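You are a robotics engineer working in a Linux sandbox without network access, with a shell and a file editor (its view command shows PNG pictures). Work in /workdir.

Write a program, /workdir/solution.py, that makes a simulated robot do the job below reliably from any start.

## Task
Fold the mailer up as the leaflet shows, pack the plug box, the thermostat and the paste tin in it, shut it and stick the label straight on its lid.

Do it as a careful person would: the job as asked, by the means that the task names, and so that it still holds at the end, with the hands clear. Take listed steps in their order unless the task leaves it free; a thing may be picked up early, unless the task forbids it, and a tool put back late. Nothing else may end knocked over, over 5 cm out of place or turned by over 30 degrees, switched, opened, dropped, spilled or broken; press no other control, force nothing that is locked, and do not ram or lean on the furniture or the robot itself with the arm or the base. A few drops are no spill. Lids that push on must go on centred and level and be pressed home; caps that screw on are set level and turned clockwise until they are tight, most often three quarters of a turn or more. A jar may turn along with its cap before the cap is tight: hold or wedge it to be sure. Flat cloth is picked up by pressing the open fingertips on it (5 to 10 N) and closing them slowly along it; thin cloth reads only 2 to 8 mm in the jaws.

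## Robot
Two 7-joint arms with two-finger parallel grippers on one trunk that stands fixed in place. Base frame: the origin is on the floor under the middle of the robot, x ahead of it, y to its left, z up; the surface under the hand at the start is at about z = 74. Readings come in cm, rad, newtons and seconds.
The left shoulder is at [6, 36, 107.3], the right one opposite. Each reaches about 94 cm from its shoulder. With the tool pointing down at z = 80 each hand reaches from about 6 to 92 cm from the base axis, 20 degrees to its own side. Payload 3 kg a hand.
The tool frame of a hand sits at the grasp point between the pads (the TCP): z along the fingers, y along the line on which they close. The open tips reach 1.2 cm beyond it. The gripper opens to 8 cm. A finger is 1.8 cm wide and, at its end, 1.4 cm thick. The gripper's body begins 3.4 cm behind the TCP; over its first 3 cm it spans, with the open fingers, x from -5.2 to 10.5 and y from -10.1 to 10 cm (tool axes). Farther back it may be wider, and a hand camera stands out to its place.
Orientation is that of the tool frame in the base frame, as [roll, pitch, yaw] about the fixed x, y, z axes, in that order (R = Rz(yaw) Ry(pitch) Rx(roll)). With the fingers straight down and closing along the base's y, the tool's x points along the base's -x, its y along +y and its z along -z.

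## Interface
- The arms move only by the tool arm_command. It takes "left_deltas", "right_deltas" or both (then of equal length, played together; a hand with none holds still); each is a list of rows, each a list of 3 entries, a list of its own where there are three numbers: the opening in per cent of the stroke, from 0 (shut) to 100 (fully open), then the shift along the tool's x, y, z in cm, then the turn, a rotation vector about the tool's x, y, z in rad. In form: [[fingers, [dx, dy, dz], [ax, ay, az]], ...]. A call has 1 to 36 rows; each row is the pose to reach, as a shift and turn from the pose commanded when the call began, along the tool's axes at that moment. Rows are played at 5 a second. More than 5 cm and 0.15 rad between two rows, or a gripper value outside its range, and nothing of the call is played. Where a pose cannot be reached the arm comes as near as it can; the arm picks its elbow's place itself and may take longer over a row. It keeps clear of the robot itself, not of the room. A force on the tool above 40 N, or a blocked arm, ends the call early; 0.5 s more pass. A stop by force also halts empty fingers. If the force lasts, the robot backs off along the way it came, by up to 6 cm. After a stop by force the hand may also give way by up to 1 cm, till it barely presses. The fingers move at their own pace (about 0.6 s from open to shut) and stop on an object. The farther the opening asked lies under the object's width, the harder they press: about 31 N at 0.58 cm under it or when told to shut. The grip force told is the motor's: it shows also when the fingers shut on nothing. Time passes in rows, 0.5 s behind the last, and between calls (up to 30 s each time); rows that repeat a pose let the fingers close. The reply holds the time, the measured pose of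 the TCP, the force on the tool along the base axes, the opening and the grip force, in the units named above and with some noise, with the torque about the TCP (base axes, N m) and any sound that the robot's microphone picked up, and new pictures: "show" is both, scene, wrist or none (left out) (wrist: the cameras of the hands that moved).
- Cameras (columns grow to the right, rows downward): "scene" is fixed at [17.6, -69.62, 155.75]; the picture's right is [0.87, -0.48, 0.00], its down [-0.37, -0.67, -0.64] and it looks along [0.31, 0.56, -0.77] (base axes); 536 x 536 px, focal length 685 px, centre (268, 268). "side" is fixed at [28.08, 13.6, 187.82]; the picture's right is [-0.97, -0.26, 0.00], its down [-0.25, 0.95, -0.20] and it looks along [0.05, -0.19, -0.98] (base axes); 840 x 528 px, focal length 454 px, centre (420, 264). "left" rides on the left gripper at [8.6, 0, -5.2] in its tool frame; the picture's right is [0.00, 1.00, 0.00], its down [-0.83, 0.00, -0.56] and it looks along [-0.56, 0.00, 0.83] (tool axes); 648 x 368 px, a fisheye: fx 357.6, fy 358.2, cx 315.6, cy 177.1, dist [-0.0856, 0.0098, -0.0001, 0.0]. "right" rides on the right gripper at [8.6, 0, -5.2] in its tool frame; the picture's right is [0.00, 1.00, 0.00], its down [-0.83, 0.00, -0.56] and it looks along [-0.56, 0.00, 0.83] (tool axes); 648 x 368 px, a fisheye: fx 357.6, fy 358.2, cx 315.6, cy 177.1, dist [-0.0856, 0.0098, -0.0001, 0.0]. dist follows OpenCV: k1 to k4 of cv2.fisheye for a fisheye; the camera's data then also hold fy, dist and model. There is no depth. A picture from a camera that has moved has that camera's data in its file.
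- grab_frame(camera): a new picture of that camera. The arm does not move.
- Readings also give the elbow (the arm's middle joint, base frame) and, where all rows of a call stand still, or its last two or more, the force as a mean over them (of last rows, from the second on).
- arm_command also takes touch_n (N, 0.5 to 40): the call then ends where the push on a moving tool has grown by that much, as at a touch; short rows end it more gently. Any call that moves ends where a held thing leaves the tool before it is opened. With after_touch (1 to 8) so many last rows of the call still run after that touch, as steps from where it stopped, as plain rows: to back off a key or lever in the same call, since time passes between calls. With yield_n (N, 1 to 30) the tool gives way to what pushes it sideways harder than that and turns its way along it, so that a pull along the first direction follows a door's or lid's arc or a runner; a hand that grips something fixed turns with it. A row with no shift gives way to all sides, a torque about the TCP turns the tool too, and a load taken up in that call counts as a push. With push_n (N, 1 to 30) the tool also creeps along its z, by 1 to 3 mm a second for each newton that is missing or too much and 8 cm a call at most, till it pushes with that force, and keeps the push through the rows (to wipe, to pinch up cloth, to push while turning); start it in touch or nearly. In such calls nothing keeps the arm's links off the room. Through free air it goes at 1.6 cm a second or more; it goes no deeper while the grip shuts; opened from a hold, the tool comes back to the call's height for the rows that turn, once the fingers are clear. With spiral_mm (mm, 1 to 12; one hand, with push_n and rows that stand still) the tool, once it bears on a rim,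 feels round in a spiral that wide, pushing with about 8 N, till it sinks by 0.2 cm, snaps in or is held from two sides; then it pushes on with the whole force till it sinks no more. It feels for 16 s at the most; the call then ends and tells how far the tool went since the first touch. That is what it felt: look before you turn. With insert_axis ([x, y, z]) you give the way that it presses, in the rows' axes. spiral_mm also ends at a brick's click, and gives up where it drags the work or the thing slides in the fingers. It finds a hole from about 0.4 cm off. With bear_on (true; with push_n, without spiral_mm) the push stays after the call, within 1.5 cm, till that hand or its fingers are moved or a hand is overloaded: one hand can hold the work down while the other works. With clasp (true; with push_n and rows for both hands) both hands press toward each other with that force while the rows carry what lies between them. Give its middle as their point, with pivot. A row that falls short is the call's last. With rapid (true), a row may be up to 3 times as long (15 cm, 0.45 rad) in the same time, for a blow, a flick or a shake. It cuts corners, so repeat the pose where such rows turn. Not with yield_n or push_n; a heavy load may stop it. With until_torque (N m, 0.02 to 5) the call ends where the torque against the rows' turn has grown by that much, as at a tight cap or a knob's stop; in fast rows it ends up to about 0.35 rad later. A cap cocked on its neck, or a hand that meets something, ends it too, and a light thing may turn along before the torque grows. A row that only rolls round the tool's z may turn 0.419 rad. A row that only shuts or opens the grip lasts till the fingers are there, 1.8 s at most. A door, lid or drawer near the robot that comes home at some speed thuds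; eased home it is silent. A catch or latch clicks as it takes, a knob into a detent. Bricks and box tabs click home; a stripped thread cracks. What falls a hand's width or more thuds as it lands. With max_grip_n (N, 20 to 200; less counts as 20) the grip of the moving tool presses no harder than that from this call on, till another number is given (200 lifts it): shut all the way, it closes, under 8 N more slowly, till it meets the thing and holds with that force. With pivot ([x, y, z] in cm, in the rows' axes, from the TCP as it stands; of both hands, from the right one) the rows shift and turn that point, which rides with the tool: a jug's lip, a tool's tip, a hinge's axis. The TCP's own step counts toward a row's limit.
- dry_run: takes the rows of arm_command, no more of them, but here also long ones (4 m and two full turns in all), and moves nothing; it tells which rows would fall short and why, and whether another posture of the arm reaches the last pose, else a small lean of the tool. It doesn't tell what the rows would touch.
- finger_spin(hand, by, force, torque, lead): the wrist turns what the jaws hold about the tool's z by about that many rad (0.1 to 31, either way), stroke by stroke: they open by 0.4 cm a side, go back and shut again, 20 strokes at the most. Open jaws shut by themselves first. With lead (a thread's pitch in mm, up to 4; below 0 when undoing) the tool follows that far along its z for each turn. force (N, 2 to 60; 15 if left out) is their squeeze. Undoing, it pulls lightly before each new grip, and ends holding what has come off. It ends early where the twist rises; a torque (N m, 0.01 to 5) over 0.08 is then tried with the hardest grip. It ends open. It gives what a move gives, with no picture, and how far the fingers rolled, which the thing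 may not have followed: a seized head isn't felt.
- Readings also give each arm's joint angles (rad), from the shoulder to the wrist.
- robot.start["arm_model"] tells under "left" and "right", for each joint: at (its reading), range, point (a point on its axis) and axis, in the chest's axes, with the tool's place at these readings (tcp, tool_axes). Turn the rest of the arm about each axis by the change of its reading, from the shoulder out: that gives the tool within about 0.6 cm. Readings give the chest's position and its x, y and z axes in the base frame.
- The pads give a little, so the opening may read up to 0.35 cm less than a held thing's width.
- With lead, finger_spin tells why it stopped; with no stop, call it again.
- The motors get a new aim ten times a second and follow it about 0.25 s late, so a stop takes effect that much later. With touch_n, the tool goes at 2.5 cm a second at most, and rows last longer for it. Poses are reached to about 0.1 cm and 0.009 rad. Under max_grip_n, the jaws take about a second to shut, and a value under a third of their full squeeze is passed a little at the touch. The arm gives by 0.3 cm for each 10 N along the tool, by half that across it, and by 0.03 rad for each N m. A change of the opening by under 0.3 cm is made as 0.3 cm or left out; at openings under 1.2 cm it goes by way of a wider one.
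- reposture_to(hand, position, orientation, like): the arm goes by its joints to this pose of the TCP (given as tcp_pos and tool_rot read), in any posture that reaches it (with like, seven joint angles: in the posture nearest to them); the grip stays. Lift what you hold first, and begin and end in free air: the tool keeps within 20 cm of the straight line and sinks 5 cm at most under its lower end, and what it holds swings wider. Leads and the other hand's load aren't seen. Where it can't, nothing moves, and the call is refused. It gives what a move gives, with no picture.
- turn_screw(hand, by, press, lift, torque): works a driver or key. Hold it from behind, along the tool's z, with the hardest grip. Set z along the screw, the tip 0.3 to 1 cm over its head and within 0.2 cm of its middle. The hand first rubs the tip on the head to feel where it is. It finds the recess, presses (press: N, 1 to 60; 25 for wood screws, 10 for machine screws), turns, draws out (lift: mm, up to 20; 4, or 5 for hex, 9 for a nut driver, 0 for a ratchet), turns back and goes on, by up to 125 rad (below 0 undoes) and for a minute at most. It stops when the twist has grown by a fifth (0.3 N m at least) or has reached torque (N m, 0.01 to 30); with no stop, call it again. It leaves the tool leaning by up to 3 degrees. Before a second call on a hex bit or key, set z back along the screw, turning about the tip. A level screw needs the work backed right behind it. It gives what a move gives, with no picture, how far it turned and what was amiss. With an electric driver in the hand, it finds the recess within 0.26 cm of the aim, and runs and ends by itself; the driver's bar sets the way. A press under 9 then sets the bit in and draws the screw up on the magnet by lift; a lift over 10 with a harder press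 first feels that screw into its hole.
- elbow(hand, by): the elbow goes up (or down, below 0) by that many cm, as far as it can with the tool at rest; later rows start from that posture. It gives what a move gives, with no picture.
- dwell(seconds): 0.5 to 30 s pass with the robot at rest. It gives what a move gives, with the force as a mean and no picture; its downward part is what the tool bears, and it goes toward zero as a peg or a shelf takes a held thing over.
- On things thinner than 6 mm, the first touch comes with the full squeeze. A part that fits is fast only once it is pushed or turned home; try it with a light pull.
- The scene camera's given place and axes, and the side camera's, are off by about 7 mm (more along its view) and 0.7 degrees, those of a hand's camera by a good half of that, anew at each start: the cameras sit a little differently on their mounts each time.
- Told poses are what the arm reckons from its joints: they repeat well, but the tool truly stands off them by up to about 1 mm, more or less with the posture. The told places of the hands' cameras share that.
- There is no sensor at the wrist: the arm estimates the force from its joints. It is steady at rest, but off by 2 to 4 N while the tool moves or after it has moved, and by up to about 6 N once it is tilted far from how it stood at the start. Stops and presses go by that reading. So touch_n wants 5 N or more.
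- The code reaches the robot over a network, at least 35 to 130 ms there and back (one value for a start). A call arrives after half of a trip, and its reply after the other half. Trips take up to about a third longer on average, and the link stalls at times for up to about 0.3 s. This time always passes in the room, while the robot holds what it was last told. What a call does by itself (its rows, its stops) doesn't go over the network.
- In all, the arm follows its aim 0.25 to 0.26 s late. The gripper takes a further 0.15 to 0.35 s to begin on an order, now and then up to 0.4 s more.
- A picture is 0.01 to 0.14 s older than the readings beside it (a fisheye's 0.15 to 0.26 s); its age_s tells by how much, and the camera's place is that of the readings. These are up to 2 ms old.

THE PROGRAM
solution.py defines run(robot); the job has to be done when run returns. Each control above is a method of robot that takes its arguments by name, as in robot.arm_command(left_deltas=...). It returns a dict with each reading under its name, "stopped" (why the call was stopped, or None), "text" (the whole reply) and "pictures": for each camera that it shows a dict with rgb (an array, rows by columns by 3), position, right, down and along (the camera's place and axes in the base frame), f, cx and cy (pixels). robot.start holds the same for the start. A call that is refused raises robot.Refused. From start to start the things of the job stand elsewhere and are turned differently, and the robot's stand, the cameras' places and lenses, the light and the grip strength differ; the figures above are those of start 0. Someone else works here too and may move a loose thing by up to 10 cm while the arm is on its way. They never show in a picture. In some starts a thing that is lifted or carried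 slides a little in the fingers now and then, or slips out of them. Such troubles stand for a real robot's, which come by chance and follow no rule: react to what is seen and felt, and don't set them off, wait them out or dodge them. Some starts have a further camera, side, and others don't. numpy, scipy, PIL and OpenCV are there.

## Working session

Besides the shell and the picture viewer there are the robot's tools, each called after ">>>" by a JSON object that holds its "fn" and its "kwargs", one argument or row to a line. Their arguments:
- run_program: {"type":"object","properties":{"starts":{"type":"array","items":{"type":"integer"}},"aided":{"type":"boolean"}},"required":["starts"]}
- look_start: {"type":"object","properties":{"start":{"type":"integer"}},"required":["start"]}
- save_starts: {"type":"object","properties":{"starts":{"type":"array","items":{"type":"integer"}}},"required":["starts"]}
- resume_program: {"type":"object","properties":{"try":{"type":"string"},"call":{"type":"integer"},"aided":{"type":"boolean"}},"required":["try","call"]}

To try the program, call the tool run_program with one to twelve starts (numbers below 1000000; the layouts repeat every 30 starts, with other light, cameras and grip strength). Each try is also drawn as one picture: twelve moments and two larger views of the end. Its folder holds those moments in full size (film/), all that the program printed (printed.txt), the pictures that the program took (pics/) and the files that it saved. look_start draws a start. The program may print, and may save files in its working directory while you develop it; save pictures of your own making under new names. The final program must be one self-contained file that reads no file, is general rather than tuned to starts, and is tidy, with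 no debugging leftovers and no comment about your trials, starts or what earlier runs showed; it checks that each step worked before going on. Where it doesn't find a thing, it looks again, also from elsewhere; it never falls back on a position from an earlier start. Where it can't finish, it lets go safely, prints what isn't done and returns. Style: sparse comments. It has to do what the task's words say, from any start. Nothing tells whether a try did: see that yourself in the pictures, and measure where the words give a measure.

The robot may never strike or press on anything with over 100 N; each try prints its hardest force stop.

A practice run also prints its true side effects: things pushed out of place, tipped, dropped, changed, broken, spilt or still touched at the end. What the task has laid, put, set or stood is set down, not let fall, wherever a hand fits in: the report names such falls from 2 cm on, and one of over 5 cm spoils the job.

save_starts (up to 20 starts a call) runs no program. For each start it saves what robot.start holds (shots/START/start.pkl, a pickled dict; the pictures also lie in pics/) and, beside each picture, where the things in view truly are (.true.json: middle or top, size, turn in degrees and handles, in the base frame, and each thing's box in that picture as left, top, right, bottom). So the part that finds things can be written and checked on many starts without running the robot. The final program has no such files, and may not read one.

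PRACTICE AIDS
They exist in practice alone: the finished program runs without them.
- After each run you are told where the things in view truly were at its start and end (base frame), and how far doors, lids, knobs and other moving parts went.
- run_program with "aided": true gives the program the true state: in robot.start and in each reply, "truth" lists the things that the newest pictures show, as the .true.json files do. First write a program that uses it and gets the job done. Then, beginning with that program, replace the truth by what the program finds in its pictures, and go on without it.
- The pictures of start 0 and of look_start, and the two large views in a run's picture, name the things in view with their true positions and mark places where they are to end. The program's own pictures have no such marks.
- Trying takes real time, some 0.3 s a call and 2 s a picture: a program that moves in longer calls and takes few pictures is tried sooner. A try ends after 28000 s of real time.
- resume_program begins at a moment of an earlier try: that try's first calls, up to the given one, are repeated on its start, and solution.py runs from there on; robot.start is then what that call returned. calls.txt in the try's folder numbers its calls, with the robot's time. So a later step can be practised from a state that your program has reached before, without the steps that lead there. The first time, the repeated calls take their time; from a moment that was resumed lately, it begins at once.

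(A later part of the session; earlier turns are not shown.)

>>> {"fn": "resume_program", "kwargs": {
  "try": "114_start54",
  "call": 288,
  "aided": true
}}

```text
start 54: the program ran to its end; ended at 543 s after 14 calls; force stops 0; side effects: order box front is still touched; order box lid is still touched; order box right dust is still touched; order box right back ear is still touched; order box left back ear is still touched; picture: runs/120_start54/film.png
truly, at the start (base frame, cm): mailer middle [42.5, -7.3, 74.1], turned -74.0 degrees; plug box middle [43.9, 28.3, 74.9], turned -170.0 degrees; mailer inside top [42.9, -7.2, 74.3], turned -74.0 degrees; thermostat middle [56.3, 23.8, 76.2], turned -19.0 degrees; paste tin middle [64.9, 30.9, 75.2], turned -150.0 degrees; label middle [64.3, -30.3, 81.5], turned -113.0 degrees; mailer left lid wing middle [57.5, 8.1, 74.1], turned to 0.0 degrees (shut 90.0, open 0.0); mailer left back ear middle [48.1, 6.6, 74.1], turned to 0.0 degrees (shut 90.0, open 0.0); mailer right back ear middle [54.7, -16.0, 74.1], turned to 0.0 degrees (shut 90.0, open 0.0); label feeder middle [66.7, -31.3, 77.7], turned -113.0 degrees; mailer right wall top middle [47.1, -22.8, 74.1], turned to 0.0 degrees (shut 90.0, open 0.0); mailer right inner wall middle [48.1, -26.2, 74.1], turned to 0.0 degrees (shut 90.0, open 0.0); mailer right outer wall middle [46.1, -19.4, 74.1], turned to 0.0 degrees (shut 90.0, open 0.0); mailer left inner wall middle [37.0, 11.6, 74.1], turned to 0.0 degrees (shut 90.0, open 0.0); mailer left wall top middle [38.0, 8.2, 74.1], turned to 0.0 degrees (shut 90.0, open 0.0); mailer right lid wing middle [63.5, -12.2, 74.1], turned to 0.0 degrees (shut 90.0, open 0.0)
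truly, at the end (base frame, cm): mailer middle [44.6, 6.2, 74.1], turned -95.0 degrees; plug box middle [44.2, 49.8, 74.9], turned 179.0 degrees; mailer inside top [45.0, 6.2, 74.3], turned -95.0 degrees; thermostat middle [55.8, 49.7, 76.2], turned -18.0 degrees; paste tin middle [64.9, 30.9, 75.2], turned -150.0 degrees; label middle [64.3, -30.3, 81.5], turned -113.0 degrees; mailer right back ear middle [47.0, -3.1, 77.2], turned to 89.3 degrees (shut 90.0, open 0.0); mailer left front ear middle [42.2, 16.0, 77.2], turned to 80.7 degrees (shut 90.0, open 0.0); mailer right outer wall middle [43.5, -6.1, 75.2], turned to 18.6 degrees (shut 90.0, open 0.0); mailer right front ear middle [40.4, -2.7, 77.2], turned to 84.3 degrees (shut 90.0, open 0.0); mailer front wall middle [38.6, 6.8, 77.4], turned to 90.9 degrees (shut 90.0, open 0.0); mailer right wall top middle [43.1, -9.5, 76.3], turned to 1.2 degrees (shut 90.0, open 0.0); mailer left outer wall middle [45.8, 18.8, 74.2], turned to 0.3 degrees (shut 90.0, open 0.0); mailer left back ear middle [48.8, 15.4, 77.2], turned to 79.5 degrees (shut 90.0, open 0.0); mailer right lid wing middle [49.9, -4.9, 86.7], turned to -1.6 degrees (shut 90.0, open 0.0); mailer back wall middle [50.6, 5.7, 77.4], turned to 92.2 degrees (shut 90.0, open 0.0)
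truly, parts that move: mailer left lid wing turns from 90 (shut) to 0 (open) degrees: 0 at the start, 0 to 0 on the way, 0 at the end; mailer left back ear turns from 90 (shut) to 0 (open) degrees: 0 at the start, 0 to 79.8 on the way, 79.5 at the end; mailer right back ear turns from 90 (shut) to 0 (open) degrees: 0 at the start, 0 to 93.7 on the way, 89.3 at the end; mailer right wall top turns from 90 (shut) to 0 (open) degrees: 0 at the start, 0 to 1.3 on the way, 1.2 at the end; mailer right inner wall turns from 90 (shut) to 0 (open) degrees: 0 at the start, 0 to 0 on the way, 0 at the end; mailer right outer wall turns from 90 (shut) to 0 (open) degrees: 0 at the start, 0 to 25.9 on the way, 18.6 at the end; mailer left inner wall turns from 90 (shut) to 0 (open) degrees: 0 at the start, 0 to 0 on the way, 0 at the end; mailer left wall top turns from 90 (shut) to 0 (open) degrees: 0 at the start, 0 to 1.1 on the way, 1.1 at the end
pushed: box [44.6  5.7] -91.7 z0.05 t0 |front=91 back=81 LO=10 RBE=94 RO=19 | l [-7.61 -6.05  6.04] F[-4 -5  1] w0.28 | r [8.78 2.91 5.12] F[ 8  2 18] w0.28
more: box [44.7  5.7] -91.1 z0.05 t0 |front=91 back=89 RBE=94 | l [-7.64 -6.    6.03] F[-4 -5  2] w0.28 | r [8.76 2.3  4.57] F[ 7  1 17] w0.27
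more: box [44.7  5.7] -91.1 z-0.05 t0 |front=91 back=91 RBE=94 | l [-7.64 -5.99  6.03] F[-4 -5  2] w0.28 | r [8.78 2.11 4.37] F[ 6  6 19] w0.27
more: box [44.6  5.7] -91.1 z-0.05 t0 |front=91 back=92 LO=1 RBE=93 | l [-7.67 -5.92  6.02] F[-5 -6  3] w0.28 | r [8.75 2.02 4.31] F[ 6 11 19] w0.27
more: box [44.4  5.7] -92.3 z-0.05 t0 |front=91 back=92 RBE=93 | l [-7.59 -5.95  6.04] F[-6 -6  1] w0.28 | r [8.78 2.06 4.29] F[ 7 14 22] w0.28
pinned: box [44.6  6.2] -95.7 z-0.05 t0 |front=91 back=92 RBE=89 | l [-6.89 -5.21  3.22] F[-3 -9 24] w2.55 | r [9.   2.04 4.25] F[ 4  7 20] w0.27
```

```bash
cd /workdir && wc -l src/*.py && cat mk rs final all
```

```text
  323 src/a_core.py
  280 src/b_rig.py
  346 src/c_eye.py
  235 src/d_plan.py
  850 src/e_job.py
   14 src/f_run.py
 2048 total
#!/bin/bash
# mk part [mock args]: builds solution.py from src + dev/aid.py + dev/part.py
cd /workdir; p=$1; shift; cat src/[a-y]_*.py dev/aid.py dev/$p.py > solution.py; [ $# -gt 0 ] && python dev/mock.py "$@" | grep -i mock; true
#!/bin/bash
# rs PART RUN:K ... : solution.py for resuming
cd /workdir; p=$1; shift; [ $# -gt 0 ] && python dev/res.py "$@"; cat src/[a-y]_*.py dev/aid.py dev/state.py dev/$p.py > solution.py; python -c "import solution"
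#!/bin/bash
# the unaided, self-contained program
cd /workdir; cat src/[a-y]_*.py | grep -vE '^\s*self\.(note|tell)\(' > solution.py; python -c "import solution" && wc -l solution.py
#!/bin/bash
# all PART [starts]: mock on many layouts
cd /workdir; ./mk $1; shift; L=${@:-$(seq 0 29)}
echo $L | tr ' ' '\n' | xargs -P2 -I{} sh -c 'OMP_NUM_THREADS=1 python dev/mock.py {} > /tmp/m{}.txt 2>&1'; for n in $L; do grep -E '^mock|Error|File' /tmp/m$n.txt | cut -c6-${W:-400}; done
```

```bash
cd /workdir && cat src/e_job.py
```

```text
# ---------------------------------------------------------------- the job

class Job:
    """`box` and `folds` are the mailer as last known; `holder` is the hand that pinches its front wall, at `grasp`."""

    def __init__(self, robot):
        self.rig = Rig(robot, self.obstacles)
        self.cameras = {hand: Camera() for hand in HANDS}
        self.box, self.folds, self.items = np.eye(4), {}, {}
        self.holder = self.grasp = self.near = self.left = self.label = self.swept = None

    def obstacles(self):
        points = [apply(self.box @ F, FACES[name][::37]) for name, F in panel_frames(self.folds).items()]
        if self.label is not None:
            points.append(apply(self.label, box_points(FEEDER, 2)))
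        return np.vstack(points)

    def placed(self, hand, way):
        """A way given for the mailer's right side, on this hand's side of it in the base frame."""
        return [(self.box @ mirrored(T, SIDE[hand]), opening) for T, opening in way]

    def outward(self, hand, distance):
        return shift(distance * SIDE[hand] * self.box[:3, 0])

    # ------------------------------------------------------------ looking

    def view(self, hand):
        rig = self.rig
        rig.wait(0.5)
        blocks = []
        for h in HANDS:
            boxes = hand_boxes(12.5 * rig.width(h)) + vec(-0.25, 0.25)[:, None]
            blocks += [apply(rig.pose(h), box_points([b], 99)) for b in (boxes[:7] if h == hand else boxes)]
        return View(rig.picture(hand), self.cameras[hand], blocks + rig.solids(OTHER[hand]))

    def look(self, hand, target, azimuth, tilt, distance, height=100):
        """A view of the target; the azimuth is counted from ahead toward the hand's own side."""
        for aim in ((azimuth, tilt), ((azimuth + 180) / 2, tilt + 10), (180, 34)):
            pose = viewpoint(target, -SIDE[hand] * aim[0], aim[1], distance)
            if self.rig.reaches(hand, [pose], height):
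                break
        self.rig.travel(hand, [pose], height)
        return self.view(hand)

    def survey(self):
        """Finds the table's edges and the things, and learns from several views of the blank how the cameras sit."""
        wide = {h: self.look(h, vec(55, y, TABLE), 180, 15, 52) for h, y in (('left', 34), ('right', -20))}
        for view in wide.values():
            learn_table_colour(view)
        views = list(wide.values())
        for _ in range(3):
            target = np.clip(apply(spot_blank(views), MIDDLE), (50, -2, 0), (60, 10, TABLE))
            views = []
            for hand in HANDS:
                self.rig.rest(OTHER[hand])
                views += [self.look(hand, target, *aim) for aim in ((50, 20, 38), (130, 25, 46), (215, 15, 42))]
            self.rig.rest('right')
            self.box, share = calibrate(views, spot_blank(views))
            if share > 0.7:
                break
        else:
            raise Failed('the flat blank was not found')
        self.near, self.left = table_edges(list(wide.values()))
        self.label = self.search('label', 'right', vec(55, -25), wide['right']) @ shift(0, 0, FEEDER_TOP)
        self.items = {name: self.search(name, 'left', vec(55, 34), wide['left']) for name in ITEMS}

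    def search(self, name, hand, around, view=None):
        """Looks for a thing all over the table, from one place after another."""
        low, high, views = vec(self.near, -50), vec(self.near + 52, self.left), []
        stands = [np.clip(around, (48, -30), (62, 40))] + [vec(x, -SIDE[hand] * y) for x, y in ((50, 40), (62, 25), (52, 5))]
        for stand in stands:
            views.append(view or self.look(hand, vec(*stand, TABLE), 180, 15, 46, 104))
            score, pose = spot(name, views[-1], low, high)
            if score > 0.3 and not self.in_mailer(pose):
                return pose
            view = None
        for view in views if name in self.items else ():
            pose = self.fallen(name, view, low, high)
            if pose is not None:
                return pose
        raise Failed(f'the {name} was not found')

    def fallen(self, name, view, low, high):
        """The pose of an item that lies any way up in this part of the table, or None."""
        known = [apply(self.label, box_points(FEEDER + vec(-1, 1)[:, None], 99))]
        known += mailer_solids(self.box, self.folds) if self.folds else []
        for other, place in self.items.items():
            if other != name:
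                known += [slab(disc(r + 0.8) + (x, y, 0), TABLE, TABLE + 4) for x, y, r in footprint(other, place)]
        return spot_fallen(view, np.maximum(low, (self.near + 2.5, -50)),
                           np.minimum(high, (self.near + FREE_DEPTH - 1, self.left - 2.5)), known)

    def in_mailer(self, pose):
        return bool(self.folds) and (np.abs(apply(inv(self.box), pose[:3, 3])[:2]) < (HALF_X, HALF_Y)).all()

    def locate_blank(self, views):
        box = spot_blank(views)
        x, _, share = fit(views, [view.card() for view in views], lambda x: mailer_solids(on_table(*x), {}),
                          np.r_[box[:2, 3], yaw_of(box)], (3, 3, 10))
        if share > 0.6:
            self.box = on_table(*x)
        return share > 0.6

    def find_blank(self):
        """Finds the flat blank from where the hands stand, or else from higher up."""
        if self.locate_blank([self.view(h) for h in HANDS]):
            return
        views = []
        for hand in HANDS:
            self.rig.rest(OTHER[hand])
            views.append(self.look(hand, vec(52, -8 * SIDE[hand], TABLE), 130, 25, 48))
        self.rig.rest('right')
        if not self.locate_blank(views):
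            raise Failed('the flat blank was not found')

    def locate(self, hand, azimuth=90, tilt=34, across=3):
        """Finds the mailer as it stands now with this hand's camera, and returns the view."""
        for aim in ((azimuth, tilt, 42), (azimuth + 30, 20, 50)):
            view = self.look(hand, apply(self.box, (across * SIDE[hand], 3, 3)), *aim, 104)
            share, box = track(view, self.box, self.folds)
            if share < 0.7:
                share, box = max((share, box), track(view, spot_mailer(view, self.box, self.folds), self.folds), key=lambda s: s[0])
            if share > 0.45:
                break
        else:
            raise Failed('the mailer was not found')
        self.box = box
        if self.holder:
            _, y, z = apply(inv(box), self.rig.pose(self.holder)[:3, 3]) - PANELS['front'][1]
            self.folds['front'] = np.degrees(np.arctan2(z, -y))
            self.grasp = inv(box @ front_at(self.folds['front'])) @ self.rig.pose(self.holder)
        return view

    def fold(self, step, hand, name, least, *aim):
        """Does a step until the panel is seen to stay folded at least that far."""
        for _ in range(5):
            try:
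                step(hand)
            except Stopped:
                self.regain()
                self.locate(hand)
                continue
            if fold_seen(self.locate(hand, *aim), self.box, self.folds, name) > least:
                return
        raise Failed(f'the {name} does not stay folded')

    # ------------------------------------------------------------ handling the items

    def item_gap(self, name, place):
        """The room that is left between an item at this place, with the fingers beside it, and the other items."""
        gaps = [99]
        for other, T in self.items.items():
            if other != name:
                for A, B in ((footprint(name, place, True), footprint(other, T)),
                             (footprint(name, place), footprint(other, T, other not in ROUND))):
                    gaps.append((np.linalg.norm(A[:, None, :2] - B[:, :2], axis=2) - A[:, 2:] - B[:, 2]).min())
        return min(gaps)

    def hover(self, name, grasp):
        """Takes the open left hand over an item, wherever that now is. Returns its frame, and whether it stands upright."""
        def room(frame):
            around = box_distance(apply(inv(frame @ grasp), self.obstacles()), HAND_BOXES).min() + 0.5
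            return min(1, self.item_gap(name, frame), around)

        for _ in range(6):
            item = self.items[name]
            frame = max((item @ turn(EZ, a) for a in ((0, -30, 30, -60, 60, -90) if name in ROUND else (0,))), key=room)
            self.rig.travel('left', [back_off(frame @ grasp, 11), frame @ grasp], 92, 100)
            view, low, high = self.view('left'), item[:2, 3] - 13, item[:2, 3] + 13
            score, seen = spot(name, view, low, high)
            if score < 0.45:
                seen = self.fallen(name, view, low, high)
            if seen is None:
                self.items[name] = self.search(name, 'left', item[:2, 3])
                continue
            self.items[name] = seen = on_table(*seen[:2, 3], -90) if name in ROUND else seen
            if np.linalg.norm((seen - item)[:2, 3]) < 1.5 and abs(wrap(yaw_of(seen) - yaw_of(item))) < 20:
                return seen @ inv(item) @ frame, score >= 0.45
            self.tell('item %s moved %s score %.2f' % (name, (seen - item)[:2, 3], score))
        raise Failed(f'the {name} was not found')

    def neighbours(self, name):
        """The items that stand close to this one, the nearest first."""
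        away = {other: np.linalg.norm((T - self.items[name])[:2, 3]) for other, T in self.items.items()}
        return sorted((other for other in away if other != name and away[other] < 11), key=away.get)

    def pick(self, name, lean=0, tries=5):
        """Takes an item in the left hand, if need be after moving its neighbour. Returns the tool's pose in its frame."""
        rig, item = self.rig, ITEMS[name]
        for k in range(tries):
            if k == 2 and self.neighbours(name):
                with suppress(Failed):
                    self.park(self.neighbours(name)[0], tries=2)
            grasp = tool(vec(0, 0, item.height), vec(0, sin(lean), -cos(lean)), -EY)
            frame, upright = self.hover(name, grasp)
            grasp[2, 3] = item.height if upright else 2.3
            G = frame @ grasp
            rig.go('left', [back_off(G, 5)])
            if not rig.touch('left', [G], 0.5, 12):
                rig.grip('left', 0, max_grip_n=200)
                if abs(rig.width('left') - item.width) < 0.3 or not upright and rig.width('left') > 1.2:
                    return grasp
                rig.grip('left', 100)
            self.tell('missed %s upright %s' % (name, upright))
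            rig.go('left', [back_off(G, 7)])
        raise Failed(f'could not take the {name}')

    def carry(self, name, grasp, places):
        """Takes the held item over these places on the table, no higher than the other items call for."""
        way = [self.rig.aim['left']] + [place @ grasp for place in places]
        free = all(self.item_gap(name, T @ inv(grasp)) > 0 for T in dense(way[0], way[1:], 2, 15))
        self.rig.go('left', [shift(0, 0, 1.6 if free else 4.85) @ T for T in way])

    def set_down(self, name, grasp, place):
        P = place @ shift(0, 0, 0.1) @ grasp
        self.rig.touch('left', [P], 0.3, 10)
        self.rig.grip('left', 100)
        self.rig.go('left', [back_off(P, 8)])
        self.items[name] = place

    def slipped(self, name):
        """Gets out of the way of an item that has left the fingers, and lets it come to rest."""
        rig = self.rig
        self.items[name] = on_table(*rig.aim['left'][:2, 3], -90)
        rig.grip('left', 100)
        rig.go('left', [raised(rig.aim['left'], TABLE + 14)])
        rig.wait(4)

    def in_the_way(self, name, place, margin):
        circles = footprint(name, place)
        return (self.swept.query(circles[:, :2])[0] - circles[:, 2]).min() < margin

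    def parking_place(self, name):
        spots = [on_table(x, y, -90) for x in np.arange(self.near + 7, 83) for y in np.arange(self.left - 5, 25, -1)
                 if np.hypot(x - 6, y - 36) < 76]
        for place in sorted(spots, key=lambda T: np.linalg.norm((T - self.items[name])[:2, 3]) - 1.2 * T[1, 3]):
            if not self.in_the_way(name, place, 2.5) and self.item_gap(name, place) > 1:
                return place
        raise Failed(f'no room to set the {name} aside')

    def park(self, name, tries=5):
        grasp = self.pick(name, tries=tries)
        place = self.parking_place(name)
        try:
            self.carry(name, grasp, [place])
            self.set_down(name, grasp, place)
        except Slipped:
            self.slipped(name)
            self.items[name] = self.search(name, 'left', self.items[name][:2, 3])

    def pack(self, name):
        """Brings an item round the open lid and over the left wall, and sets it down inside."""
        rig, place = self.rig, ITEMS[name].place
        grasp = self.pick(name, ITEMS[name].lean)
        x, y, _ = apply(inv(self.box), rig.aim['left'][:3, 3])
        gate = self.box @ shift(-27, place[1] - 3, 0)
        over = [self.box @ shift(*p, 8.4) @ grasp for p in ((-16, place[1] - 3), place[:2] - (2, 3), place[:2])]
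        inside, P = (self.box @ shift(*place[:2], z) @ grasp for z in (4.8, place[2] - grasp[2, 3]))
        try:
            self.carry(name, grasp, [self.box @ shift(-27, y, 0)] * int(x > -27 and y > 3) + [gate])
            rig.go('left', over + between(over[-1], inside, 1.9))
            if rig.touch('left', [P], 0.5, 10) and rig.aim['left'][2, 3] > P[2, 3] + 1.5:
                self.tell('blocked')
                rig.go('left', over[::-1] + [gate @ shift(0, 0, 2) @ grasp])
                return self.set_down(name, grasp, gate)
            rig.grip('left', min(100, 12.5 * (rig.width('left') + 0.6)))
            rig.go('left', over[:0:-1], step=1.5)
            self.items[name] = self.box @ shift(*place[:2], 0)
        except Slipped:
            self.slipped(name)

    def packed(self, name):
        """Whether an item is seen in the mailer, or was let go over it and lies nowhere else."""
        score, pose = spot(name, self.locate('left'), self.box[:2, 3] - 7, self.box[:2, 3] + 7)
        if score > 0.22 and self.in_mailer(pose) and np.linalg.norm((pose - self.items[name])[:2, 3]) < 4:
            return True
        with suppress(Failed):
            self.items[name] = self.search(name, 'left', self.items[name][:2, 3])
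        return self.in_mailer(self.items[name])

    # ------------------------------------------------------------ laying the blank out

    def make_room(self, swept):
        """Sets aside the items that are in the way of these points."""
        self.swept = cKDTree(swept[swept[:, 2] < TABLE + 5.5, :2])
        for _ in range(12):
            due = [name for name in ITEMS if self.in_the_way(name, self.items[name], 1.5)]
            if self.item_gap('plug box', self.items['plug box']) < 0.3:
                due = self.neighbours('plug box') + due
            if not due:
                return self.rig.rest('left')
            self.park(due[0])
        raise Failed('could not clear the work place')
< truncated lines 296-525 >
...)), 4.5)
        self.rig.go(hand, way[:1:-1])
        self.rig.go(hand, [self.outward(hand, 2) @ self.rig.aim[hand]])
        self.folds[hand + ' outer'] = 22

    def raise_back(self, hand):
        """Pulls the back wall up by its ear, which turns between the pads, and bears down on it for the last part."""
        way = self.take_panel(hand, [back_ear_pinch(a) for a in span(self.folds.get('back', 0), 90, 3)], 35, 22)
        k = max(0, len(way) - 11)
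        self.rig.go(hand, way[:k + 1])
        level = [shift(0, 0, way[k][0][2, 3] - T[2, 3]) @ T for T, _ in way[k:]]
        self.rig.push(hand, level + level[-1:] * 8, 20, -EZ, bear_on=True)
        self.folds['back'] = 88

    def stand_walls(self):
        """Leaves the front and the back wall upright under the left hand."""
        for _ in range(4):
            self.raise_back('right')
            if self.holder:
                self.pin_walls('left')
            self.let_go('right')
            self.folds['back'] = fold_seen(self.locate('right'), self.box, self.folds, 'back')
            if self.folds['back'] > 84:
                return
        raise Failed('the back wall does not stand')

    def roll_side(self, hand):
        """Raises a side flap and curls it over the ears."""
        rig = self.rig
        lift = self.placed(hand, [side_scoop(a, -1) for a in span(9.5, 88, 5)])
        roll = self.placed(hand, through(curl, CURL, 6))
        outside, before = self.outward(hand, 2.5) @ lift[0][0], self.outward(hand, 3) @ roll[0][0]
        aside = self.outward(hand, 14) @ shift(0, 0, 3) @ lift[-1][0]
        later = [before] + [T for T, _ in roll + self.placed(hand, [astride_side(8.8, 3.95, 0, -7), astride_side(8.9, 3, 0)])]
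        rig.travel(hand, [shift(0, 0, 8) @ outside, outside] + [T for T, _ in lift] + [aside] + later, 96, 100)
        rig.go(hand, [outside] + lift, step=1)
        rig.wait(3)
        rig.go(hand, [(aside, 0)], step=2)
        rig.prepare(hand, later)
        rig.go(hand, [before])
        rig.go(hand, roll, step=1)
        self.note('curled', [hand + ' outer', hand + ' top', hand + ' inner', 'front', 'back'])
        self.latch_side(hand)
        self.folds.update({f'{hand} {part}': 90 for part in ('outer', 'top', 'inner', 'front ear', 'back ear')}, front=89, back=89)

    def latch_side(self, hand):
        """Squeezes and rocks the double wall till its tabs slip into their slots, and presses them home with the palm."""
        rig = self.rig

        def astride(*key):
            return self.placed(hand, [astride_side(*key)])

        rig.heard = ''
        for _ in range(4):
            rig.go(hand, astride(8.7, 3.95, 28), step=0.2)
            rig.grip(hand, 0, max_grip_n=200)
            for _ in range(3):
                rig.go(hand, astride(8.8, 3.95, 0, 6) + astride(8.8, 3.95, 0, -7), angle=1.5)
                if rig.width(hand) < 1.15:
                    break
            rig.grip(hand, 20)
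            rig.go(hand, astride(8.9, 3.55, 20), step=0.1, angle=2)
            rig.grip(hand, 0)
            rig.grip(hand, 20)
            rig.go(hand, astride(8.95, 2.7, 20) * 3, step=0.06)
            self.note('pressed', [hand + ' outer', hand + ' top', hand + ' inner'])
            if 'click' in rig.heard:
                return rig.go(hand, astride(8.95, 9, 35), step=1)
        raise Failed(f'the {hand} wall did not click home')

    def fold_wing(self, hand):
        rig, roll = self.rig, [wing_pinch(a) for a in span(0, 100, 6)]
        self.hold_box(OTHER[hand], 9, -11, 4)
        self.locate(hand)
        way = self.take_panel(hand, roll + [wing_push(a) for a in span(100, 154, 4)], 45, 20, 103)
        roll, push = way[:len(roll)], way[len(roll):]
        rig.go(hand, roll)
        rig.go(hand, push, step=0.5)
        self.note('over', ['lid', hand + ' wing'])
        rig.wait(10)
        rig.go(hand, push[::-1] + [self.outward(hand, 1.8) @ push[0][0]], step=1)
        rig.go(hand, [back_off(rig.aim[hand], 5)])
        self.folds[hand + ' wing'] = 88
        rig.rest(hand)
        self.unhand(OTHER[hand])

    def fold_tuck(self, hand):
        """Creases the tuck flap, but leaves it spring enough to hold the lid shut."""
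        rig, bend = self.rig, through(tuck_pinch, [(0, 0), (-24, 40)])
        self.hold_box(OTHER[hand], 9, -11, 4)
        self.locate(hand)
        way = self.take_panel(hand, bend + through(tuck_press, [(-8, 28), (-20, 65), (-28, 100), (-32, 122)]), 60, 20, 104)
        bend, press = way[:len(bend)], way[len(bend):]
        rig.go(hand, bend)
        rig.wait(2)
        rig.grip(hand, 100)
        rig.go(hand, [shift(0, 0, 1.5) @ press[0][0]] + press, step=0.5)
        self.note('over', ['lid', 'tuck'])
        rig.go(hand, press[:6:-1] + [shift(-3 * self.box[:3, 1] + 3 * EZ) @ press[7][0]], step=0.7)
        rig.go(hand, [shift(0, 0, 7) @ rig.aim[hand]])
        self.folds.update(tuck=66, lid=-12)
        rig.rest(hand)
        self.unhand(OTHER[hand])

    def tuck_in(self, hand):
        """Lowers the lid, squeezes the tuck flap under it past the front wall's edge, and pushes it down."""
        rig, lid = self.rig, self.folds['lid']
        self.hold_rim(OTHER[hand])
        self.locate(hand)
        lower = through(lid_back, [(min(lid - 8, 36), 2.3), (38, 2.3), (45, 5)], 8)
        enter = through(lid_front, TUCK_IN)
        sink = [with_pad(tool(vec(0, 0, 0), -EZ, EX), EY, 0, vec(2.5, 1, z), 100) for z in (8, 7)]
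        lower, enter, sink = (self.placed(hand, way) for way in (lower, enter, sink))
        rig.travel(hand, [back_off(lower[0][0], 5)] + [T for T, _ in lower + enter + sink], 103, 100)
        if rig.touch(hand, lower, 0.6, 16):
            raise Failed('a wing is in the way of the lid')
        self.note('45', ['lid', 'tuck', 'back'])
        rig.go(hand, enter[:6], step=0.3, angle=2, max_grip_n=200)
        self.note('49', ['lid', 'tuck', 'back'])
        rig.go(hand, enter[5:11], step=0.3, angle=2)
        self.note('55', ['lid', 'tuck', 'back'])
        rig.go(hand, enter[10:16], step=0.3, angle=2)
        self.note('61', ['lid', 'tuck', 'back'])
        rig.go(hand, enter[15:], step=0.3, angle=2)
        self.note('71', ['lid', 'tuck', 'back'])
        rig.go(hand, sink, step=0.2)
        self.note('down', ['lid', 'tuck'])
        rig.go(hand, [shift(0, 0, 8) @ rig.aim[hand]], step=1)
        self.folds.update({'lid': 90, 'tuck': 90, 'left wing': 90, 'right wing': 90})
        self.unhand(OTHER[hand])

    def press_lid(self, hand):
        """Holds the lid down till its crease has set."""
        way = self.placed(hand, [(tool(vec(0, -3.5, z), -EZ, EX), 0) for z in (13, 8.2)])
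        self.rig.travel(hand, [T for T, _ in way], 88, 0)
        self.rig.go(hand, way, step=0.3)
        self.rig.bear(hand, 12)
        self.rig.wait(15)
        self.note('pressed', ['lid', 'tuck'])
        self.rig.relax(hand)
        self.folds['lid'] = 90

    def see_lid(self, hand):
        view = self.locate(hand, 90, 48, -5)
        self.folds['lid'] = fold_seen(view, self.box, self.folds, 'lid')
        self.tell('lid seen %d' % self.folds['lid'])
        return view

    # ------------------------------------------------------------ the label

    def find_label(self):
        for _ in range(4):
            view, here = self.look('right', self.label[:3, 3], 150, 20, 24), self.label[:2, 3]
            score, seen = spot('label', view, here - 13, here + 13)
            self.label = (seen if score > 0.6 else self.search('label', 'right', here)) @ shift(0, 0, FEEDER_TOP)
            if score > 0.6 and np.linalg.norm(self.label[:2, 3] - here) < 4:
                return self.rig.rest('right', 58)
        raise Failed('the label was not found')

    def reach_label(self):
        """Takes a hand to the label, in a grip that lets its arm go on to the lid. Returns the hand and its ways."""
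        choices = []
        for grip, hand in product(LABEL_GRIPS, HANDS[::-1]):
            ways = label_ways(hand, self.label, self.box @ LABEL_PLACE, *grip)
            poses = [T for way in ways for T, _ in way]
            choices.append((self.rig.route(hand, poses, 95, True)[0] + 0.2 * len(choices), hand, ways, poses))
            if min(cost for cost, *_ in choices) < 0.5 + 0.2 * len(choices):
                break
        for _, hand, ways, poses in sorted(choices, key=lambda choice: choice[0]):
            self.tell('grips %s %s' % (hand, np.array([choice[0] for choice in choices])))
            with suppress(Failed):
                self.rig.travel(hand, poses, 95, ways.under[0][1], spread=True)
                return hand, ways
            self.rig.rest(hand, 58 if hand == 'right' else 42)
        raise Failed('the label is out of reach')

    def take_label(self):
        """Bends up the tab that juts out of the feeder, pinches it and peels the label off."""
        rig = self.rig
        for _ in range(3):
            self.find_label()
            hand, ways = self.reach_label()
            rig.go(hand, ways.under, step=0.5)
            rig.go(hand, ways.scoop, step=0.2)
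            rig.grip(hand, 0, max_grip_n=20)
            rig.grip(hand, 0, max_grip_n=200)
            self.tell('hard', self.label)
            if rig.width(hand) < 0.3:
                rig.go(hand, ways.peel, step=0.5)
                return hand, ways
            rig.go(hand, (ways.under + ways.scoop)[::-1], step=0.3)
            rig.rest(hand)
        raise Failed('could not take the label')

    def lay_label(self, hand, ways):
        """Lands the label's far end, rolls the rest down, and lets go while the other hand pins it."""
        rig, other, L = self.rig, OTHER[hand], self.box @ LABEL_PLACE
        rig.go(hand, ways.lay[:1], step=2.5)
        rig.wait(1.5)
        self.tell('above', L)
        rig.go(hand, ways.lay[1:], step=0.3)
        self.tell('landed', L)
        d = vec(cos(150), sin(150), 0)
        pin = L @ mirrored(tool(vec(-2.6, 3.9, 0), -d * sin(35) - EZ * cos(35), d, at=(0.9, 0, TIP)), SIDE[hand])
        aside = self.outward(other, 12) @ shift(0, 0, 8) @ pin
        rig.travel(other, [aside, shift(0, 0, 1) @ pin], 92, 0)
        rig.go(other, [shift(0, 0, 1) @ pin], step=1.5)
        rig.go(other, [shift(0, 0, -0.3) @ pin], step=0.1)
        self.tell('pinned', L)
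        rig.grip(hand, 25)
        rig.go(hand, ways.leave[:-1], step=0.3)
        self.tell('free', L)
        rig.go(other, [shift(0, 0, 2) @ pin, aside], step=1.5)
        rig.rest(other)
        rig.go(hand, ways.leave[-1:])
        rig.rest(hand)

    def press_label(self, L):
        rig = self.rig
        spots = [L @ tool(vec(x, y * LABEL_PART, 0), -EZ, EX, at=(0, 0, TIP)) for y in (0, -1, 1) for x in (0, -2.4, 2.4)]
        rig.travel('right', [shift(0, 0, 3) @ spots[0]] + spots, 90, 0)
        for T in spots:
            rig.go('right', [shift(0, 0, 1) @ T], step=1.5)
            rig.go('right', [shift(0, 0, z) @ T for z in (-0.3, -0.3, -0.3, -0.3, 0.2, 0.6, 1)], step=0.2)
        self.tell('pressed', self.box @ LABEL_PLACE)
        rig.go('right', [shift(0, 0, 6) @ rig.aim['right']])

    def label_on_lid(self):
        """The label's pose in the mailer's frame, or None."""
        score, pose = spot('stuck label', self.locate('right'), self.box[:2, 3] - 5, self.box[:2, 3] + 5)
        pose = inv(self.box) @ pose
        self.tell('stuck %.2f %s %.1f' % (score, pose[:2, 3], wrap(yaw_of(pose), 180)))
        return shift(*pose[:2, 3], WALL + CARD) @ turn(EZ, wrap(yaw_of(pose), 180)) if score > 0.5 else None

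    # ------------------------------------------------------------ the steps of the job

    def take_up(self):
        """Gets the front wall into the right hand, and the blank to the work place."""
        for _ in range(4):
            place = self.lay_out()
            with suppress(Stopped):
                if self.take_front('right'):
                    return self.slide(place)
            self.holder, self.folds = None, {}
            self.regain()
            self.find_blank()
        raise Failed('could not take up the front wall')

    def fold_up(self):
        self.take_up()
        self.locate('left')
        self.set_front()
        for hand in HANDS:
            if self.holder == hand:
                self.change_hands()
            self.locate(hand)
            self.fold(self.fold_front_ear, hand, hand + ' front ear', 50)
            self.fold(self.fold_back_ear, hand, hand + ' back ear', 55)
            self.fold(self.lift_side, hand, hand + ' outer', 10)
        self.stand_walls()
        self.roll_side('right')
        self.unhand('right')
        self.unhand('left')
        self.locate('right')
        self.hold_box('right')
        self.locate('left')
        self.roll_side('left')
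        self.unhand('left')
        self.unhand('right')

    def fill(self):
        self.locate('left')
        for name in ITEMS:
            for _ in range(5):
                self.pack(name)
                if self.packed(name):
                    break
            else:
                raise Failed(f'the {name} is not in the mailer')
            del self.items[name]

    def shut(self):
        self.fold(self.fold_wing, 'right', 'right wing', 55, 150)
        self.fold(self.fold_wing, 'left', 'left wing', 55, 150)
        self.fold(self.fold_tuck, 'left', 'tuck', 35)
        for _ in range(3):
            self.tuck_in('left')
            self.see_lid('left')
            if self.folds['lid'] > 64:
                break
        for _ in range(4 * (self.folds['lid'] > 64)):
            self.press_lid('left')
            self.see_lid('left')
            if self.folds['lid'] > 85:
                return self.rig.rest('left')
        raise Failed('the lid does not stay shut')

    def stick(self):
        for _ in range(3):
            self.lay_label(*self.take_label())
            label = self.label_on_lid()
            if label is not None:
                break
        else:
            raise Failed('the label is not on the lid')
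        self.press_label(self.box @ label)
        self.see_lid('right')
        self.rig.rest('right')
        if abs(yaw_of(label)) > 5:
            raise Failed('the label is askew')
        if self.folds['lid'] <= 85:
            raise Failed('the lid has come up again')

    def withdraw(self):
        """Sets down an item that is still held, lets go of everything and takes the hands clear."""
        rig = self.rig
        for hand in HANDS:
            with suppress(Failed, rig.robot.Refused):
                T = rig.aim[hand] = rig.pose(hand)
                if not rig.opening[hand] and rig.width(hand) > 1.5:
                    rig.touch(hand, [shift(0, 0, TABLE + 2 - T[2, 3]) @ T], 0.5, 10)
                rig.grip(hand, min(100, 12.5 * (rig.width(hand) + 1.5)))
                rig.go(hand, [back_off(rig.aim[hand], 6)], step=1.5, slack=6)
        for hand in HANDS:
            with suppress(Failed, rig.robot.Refused):
                rig.rest(hand)
```

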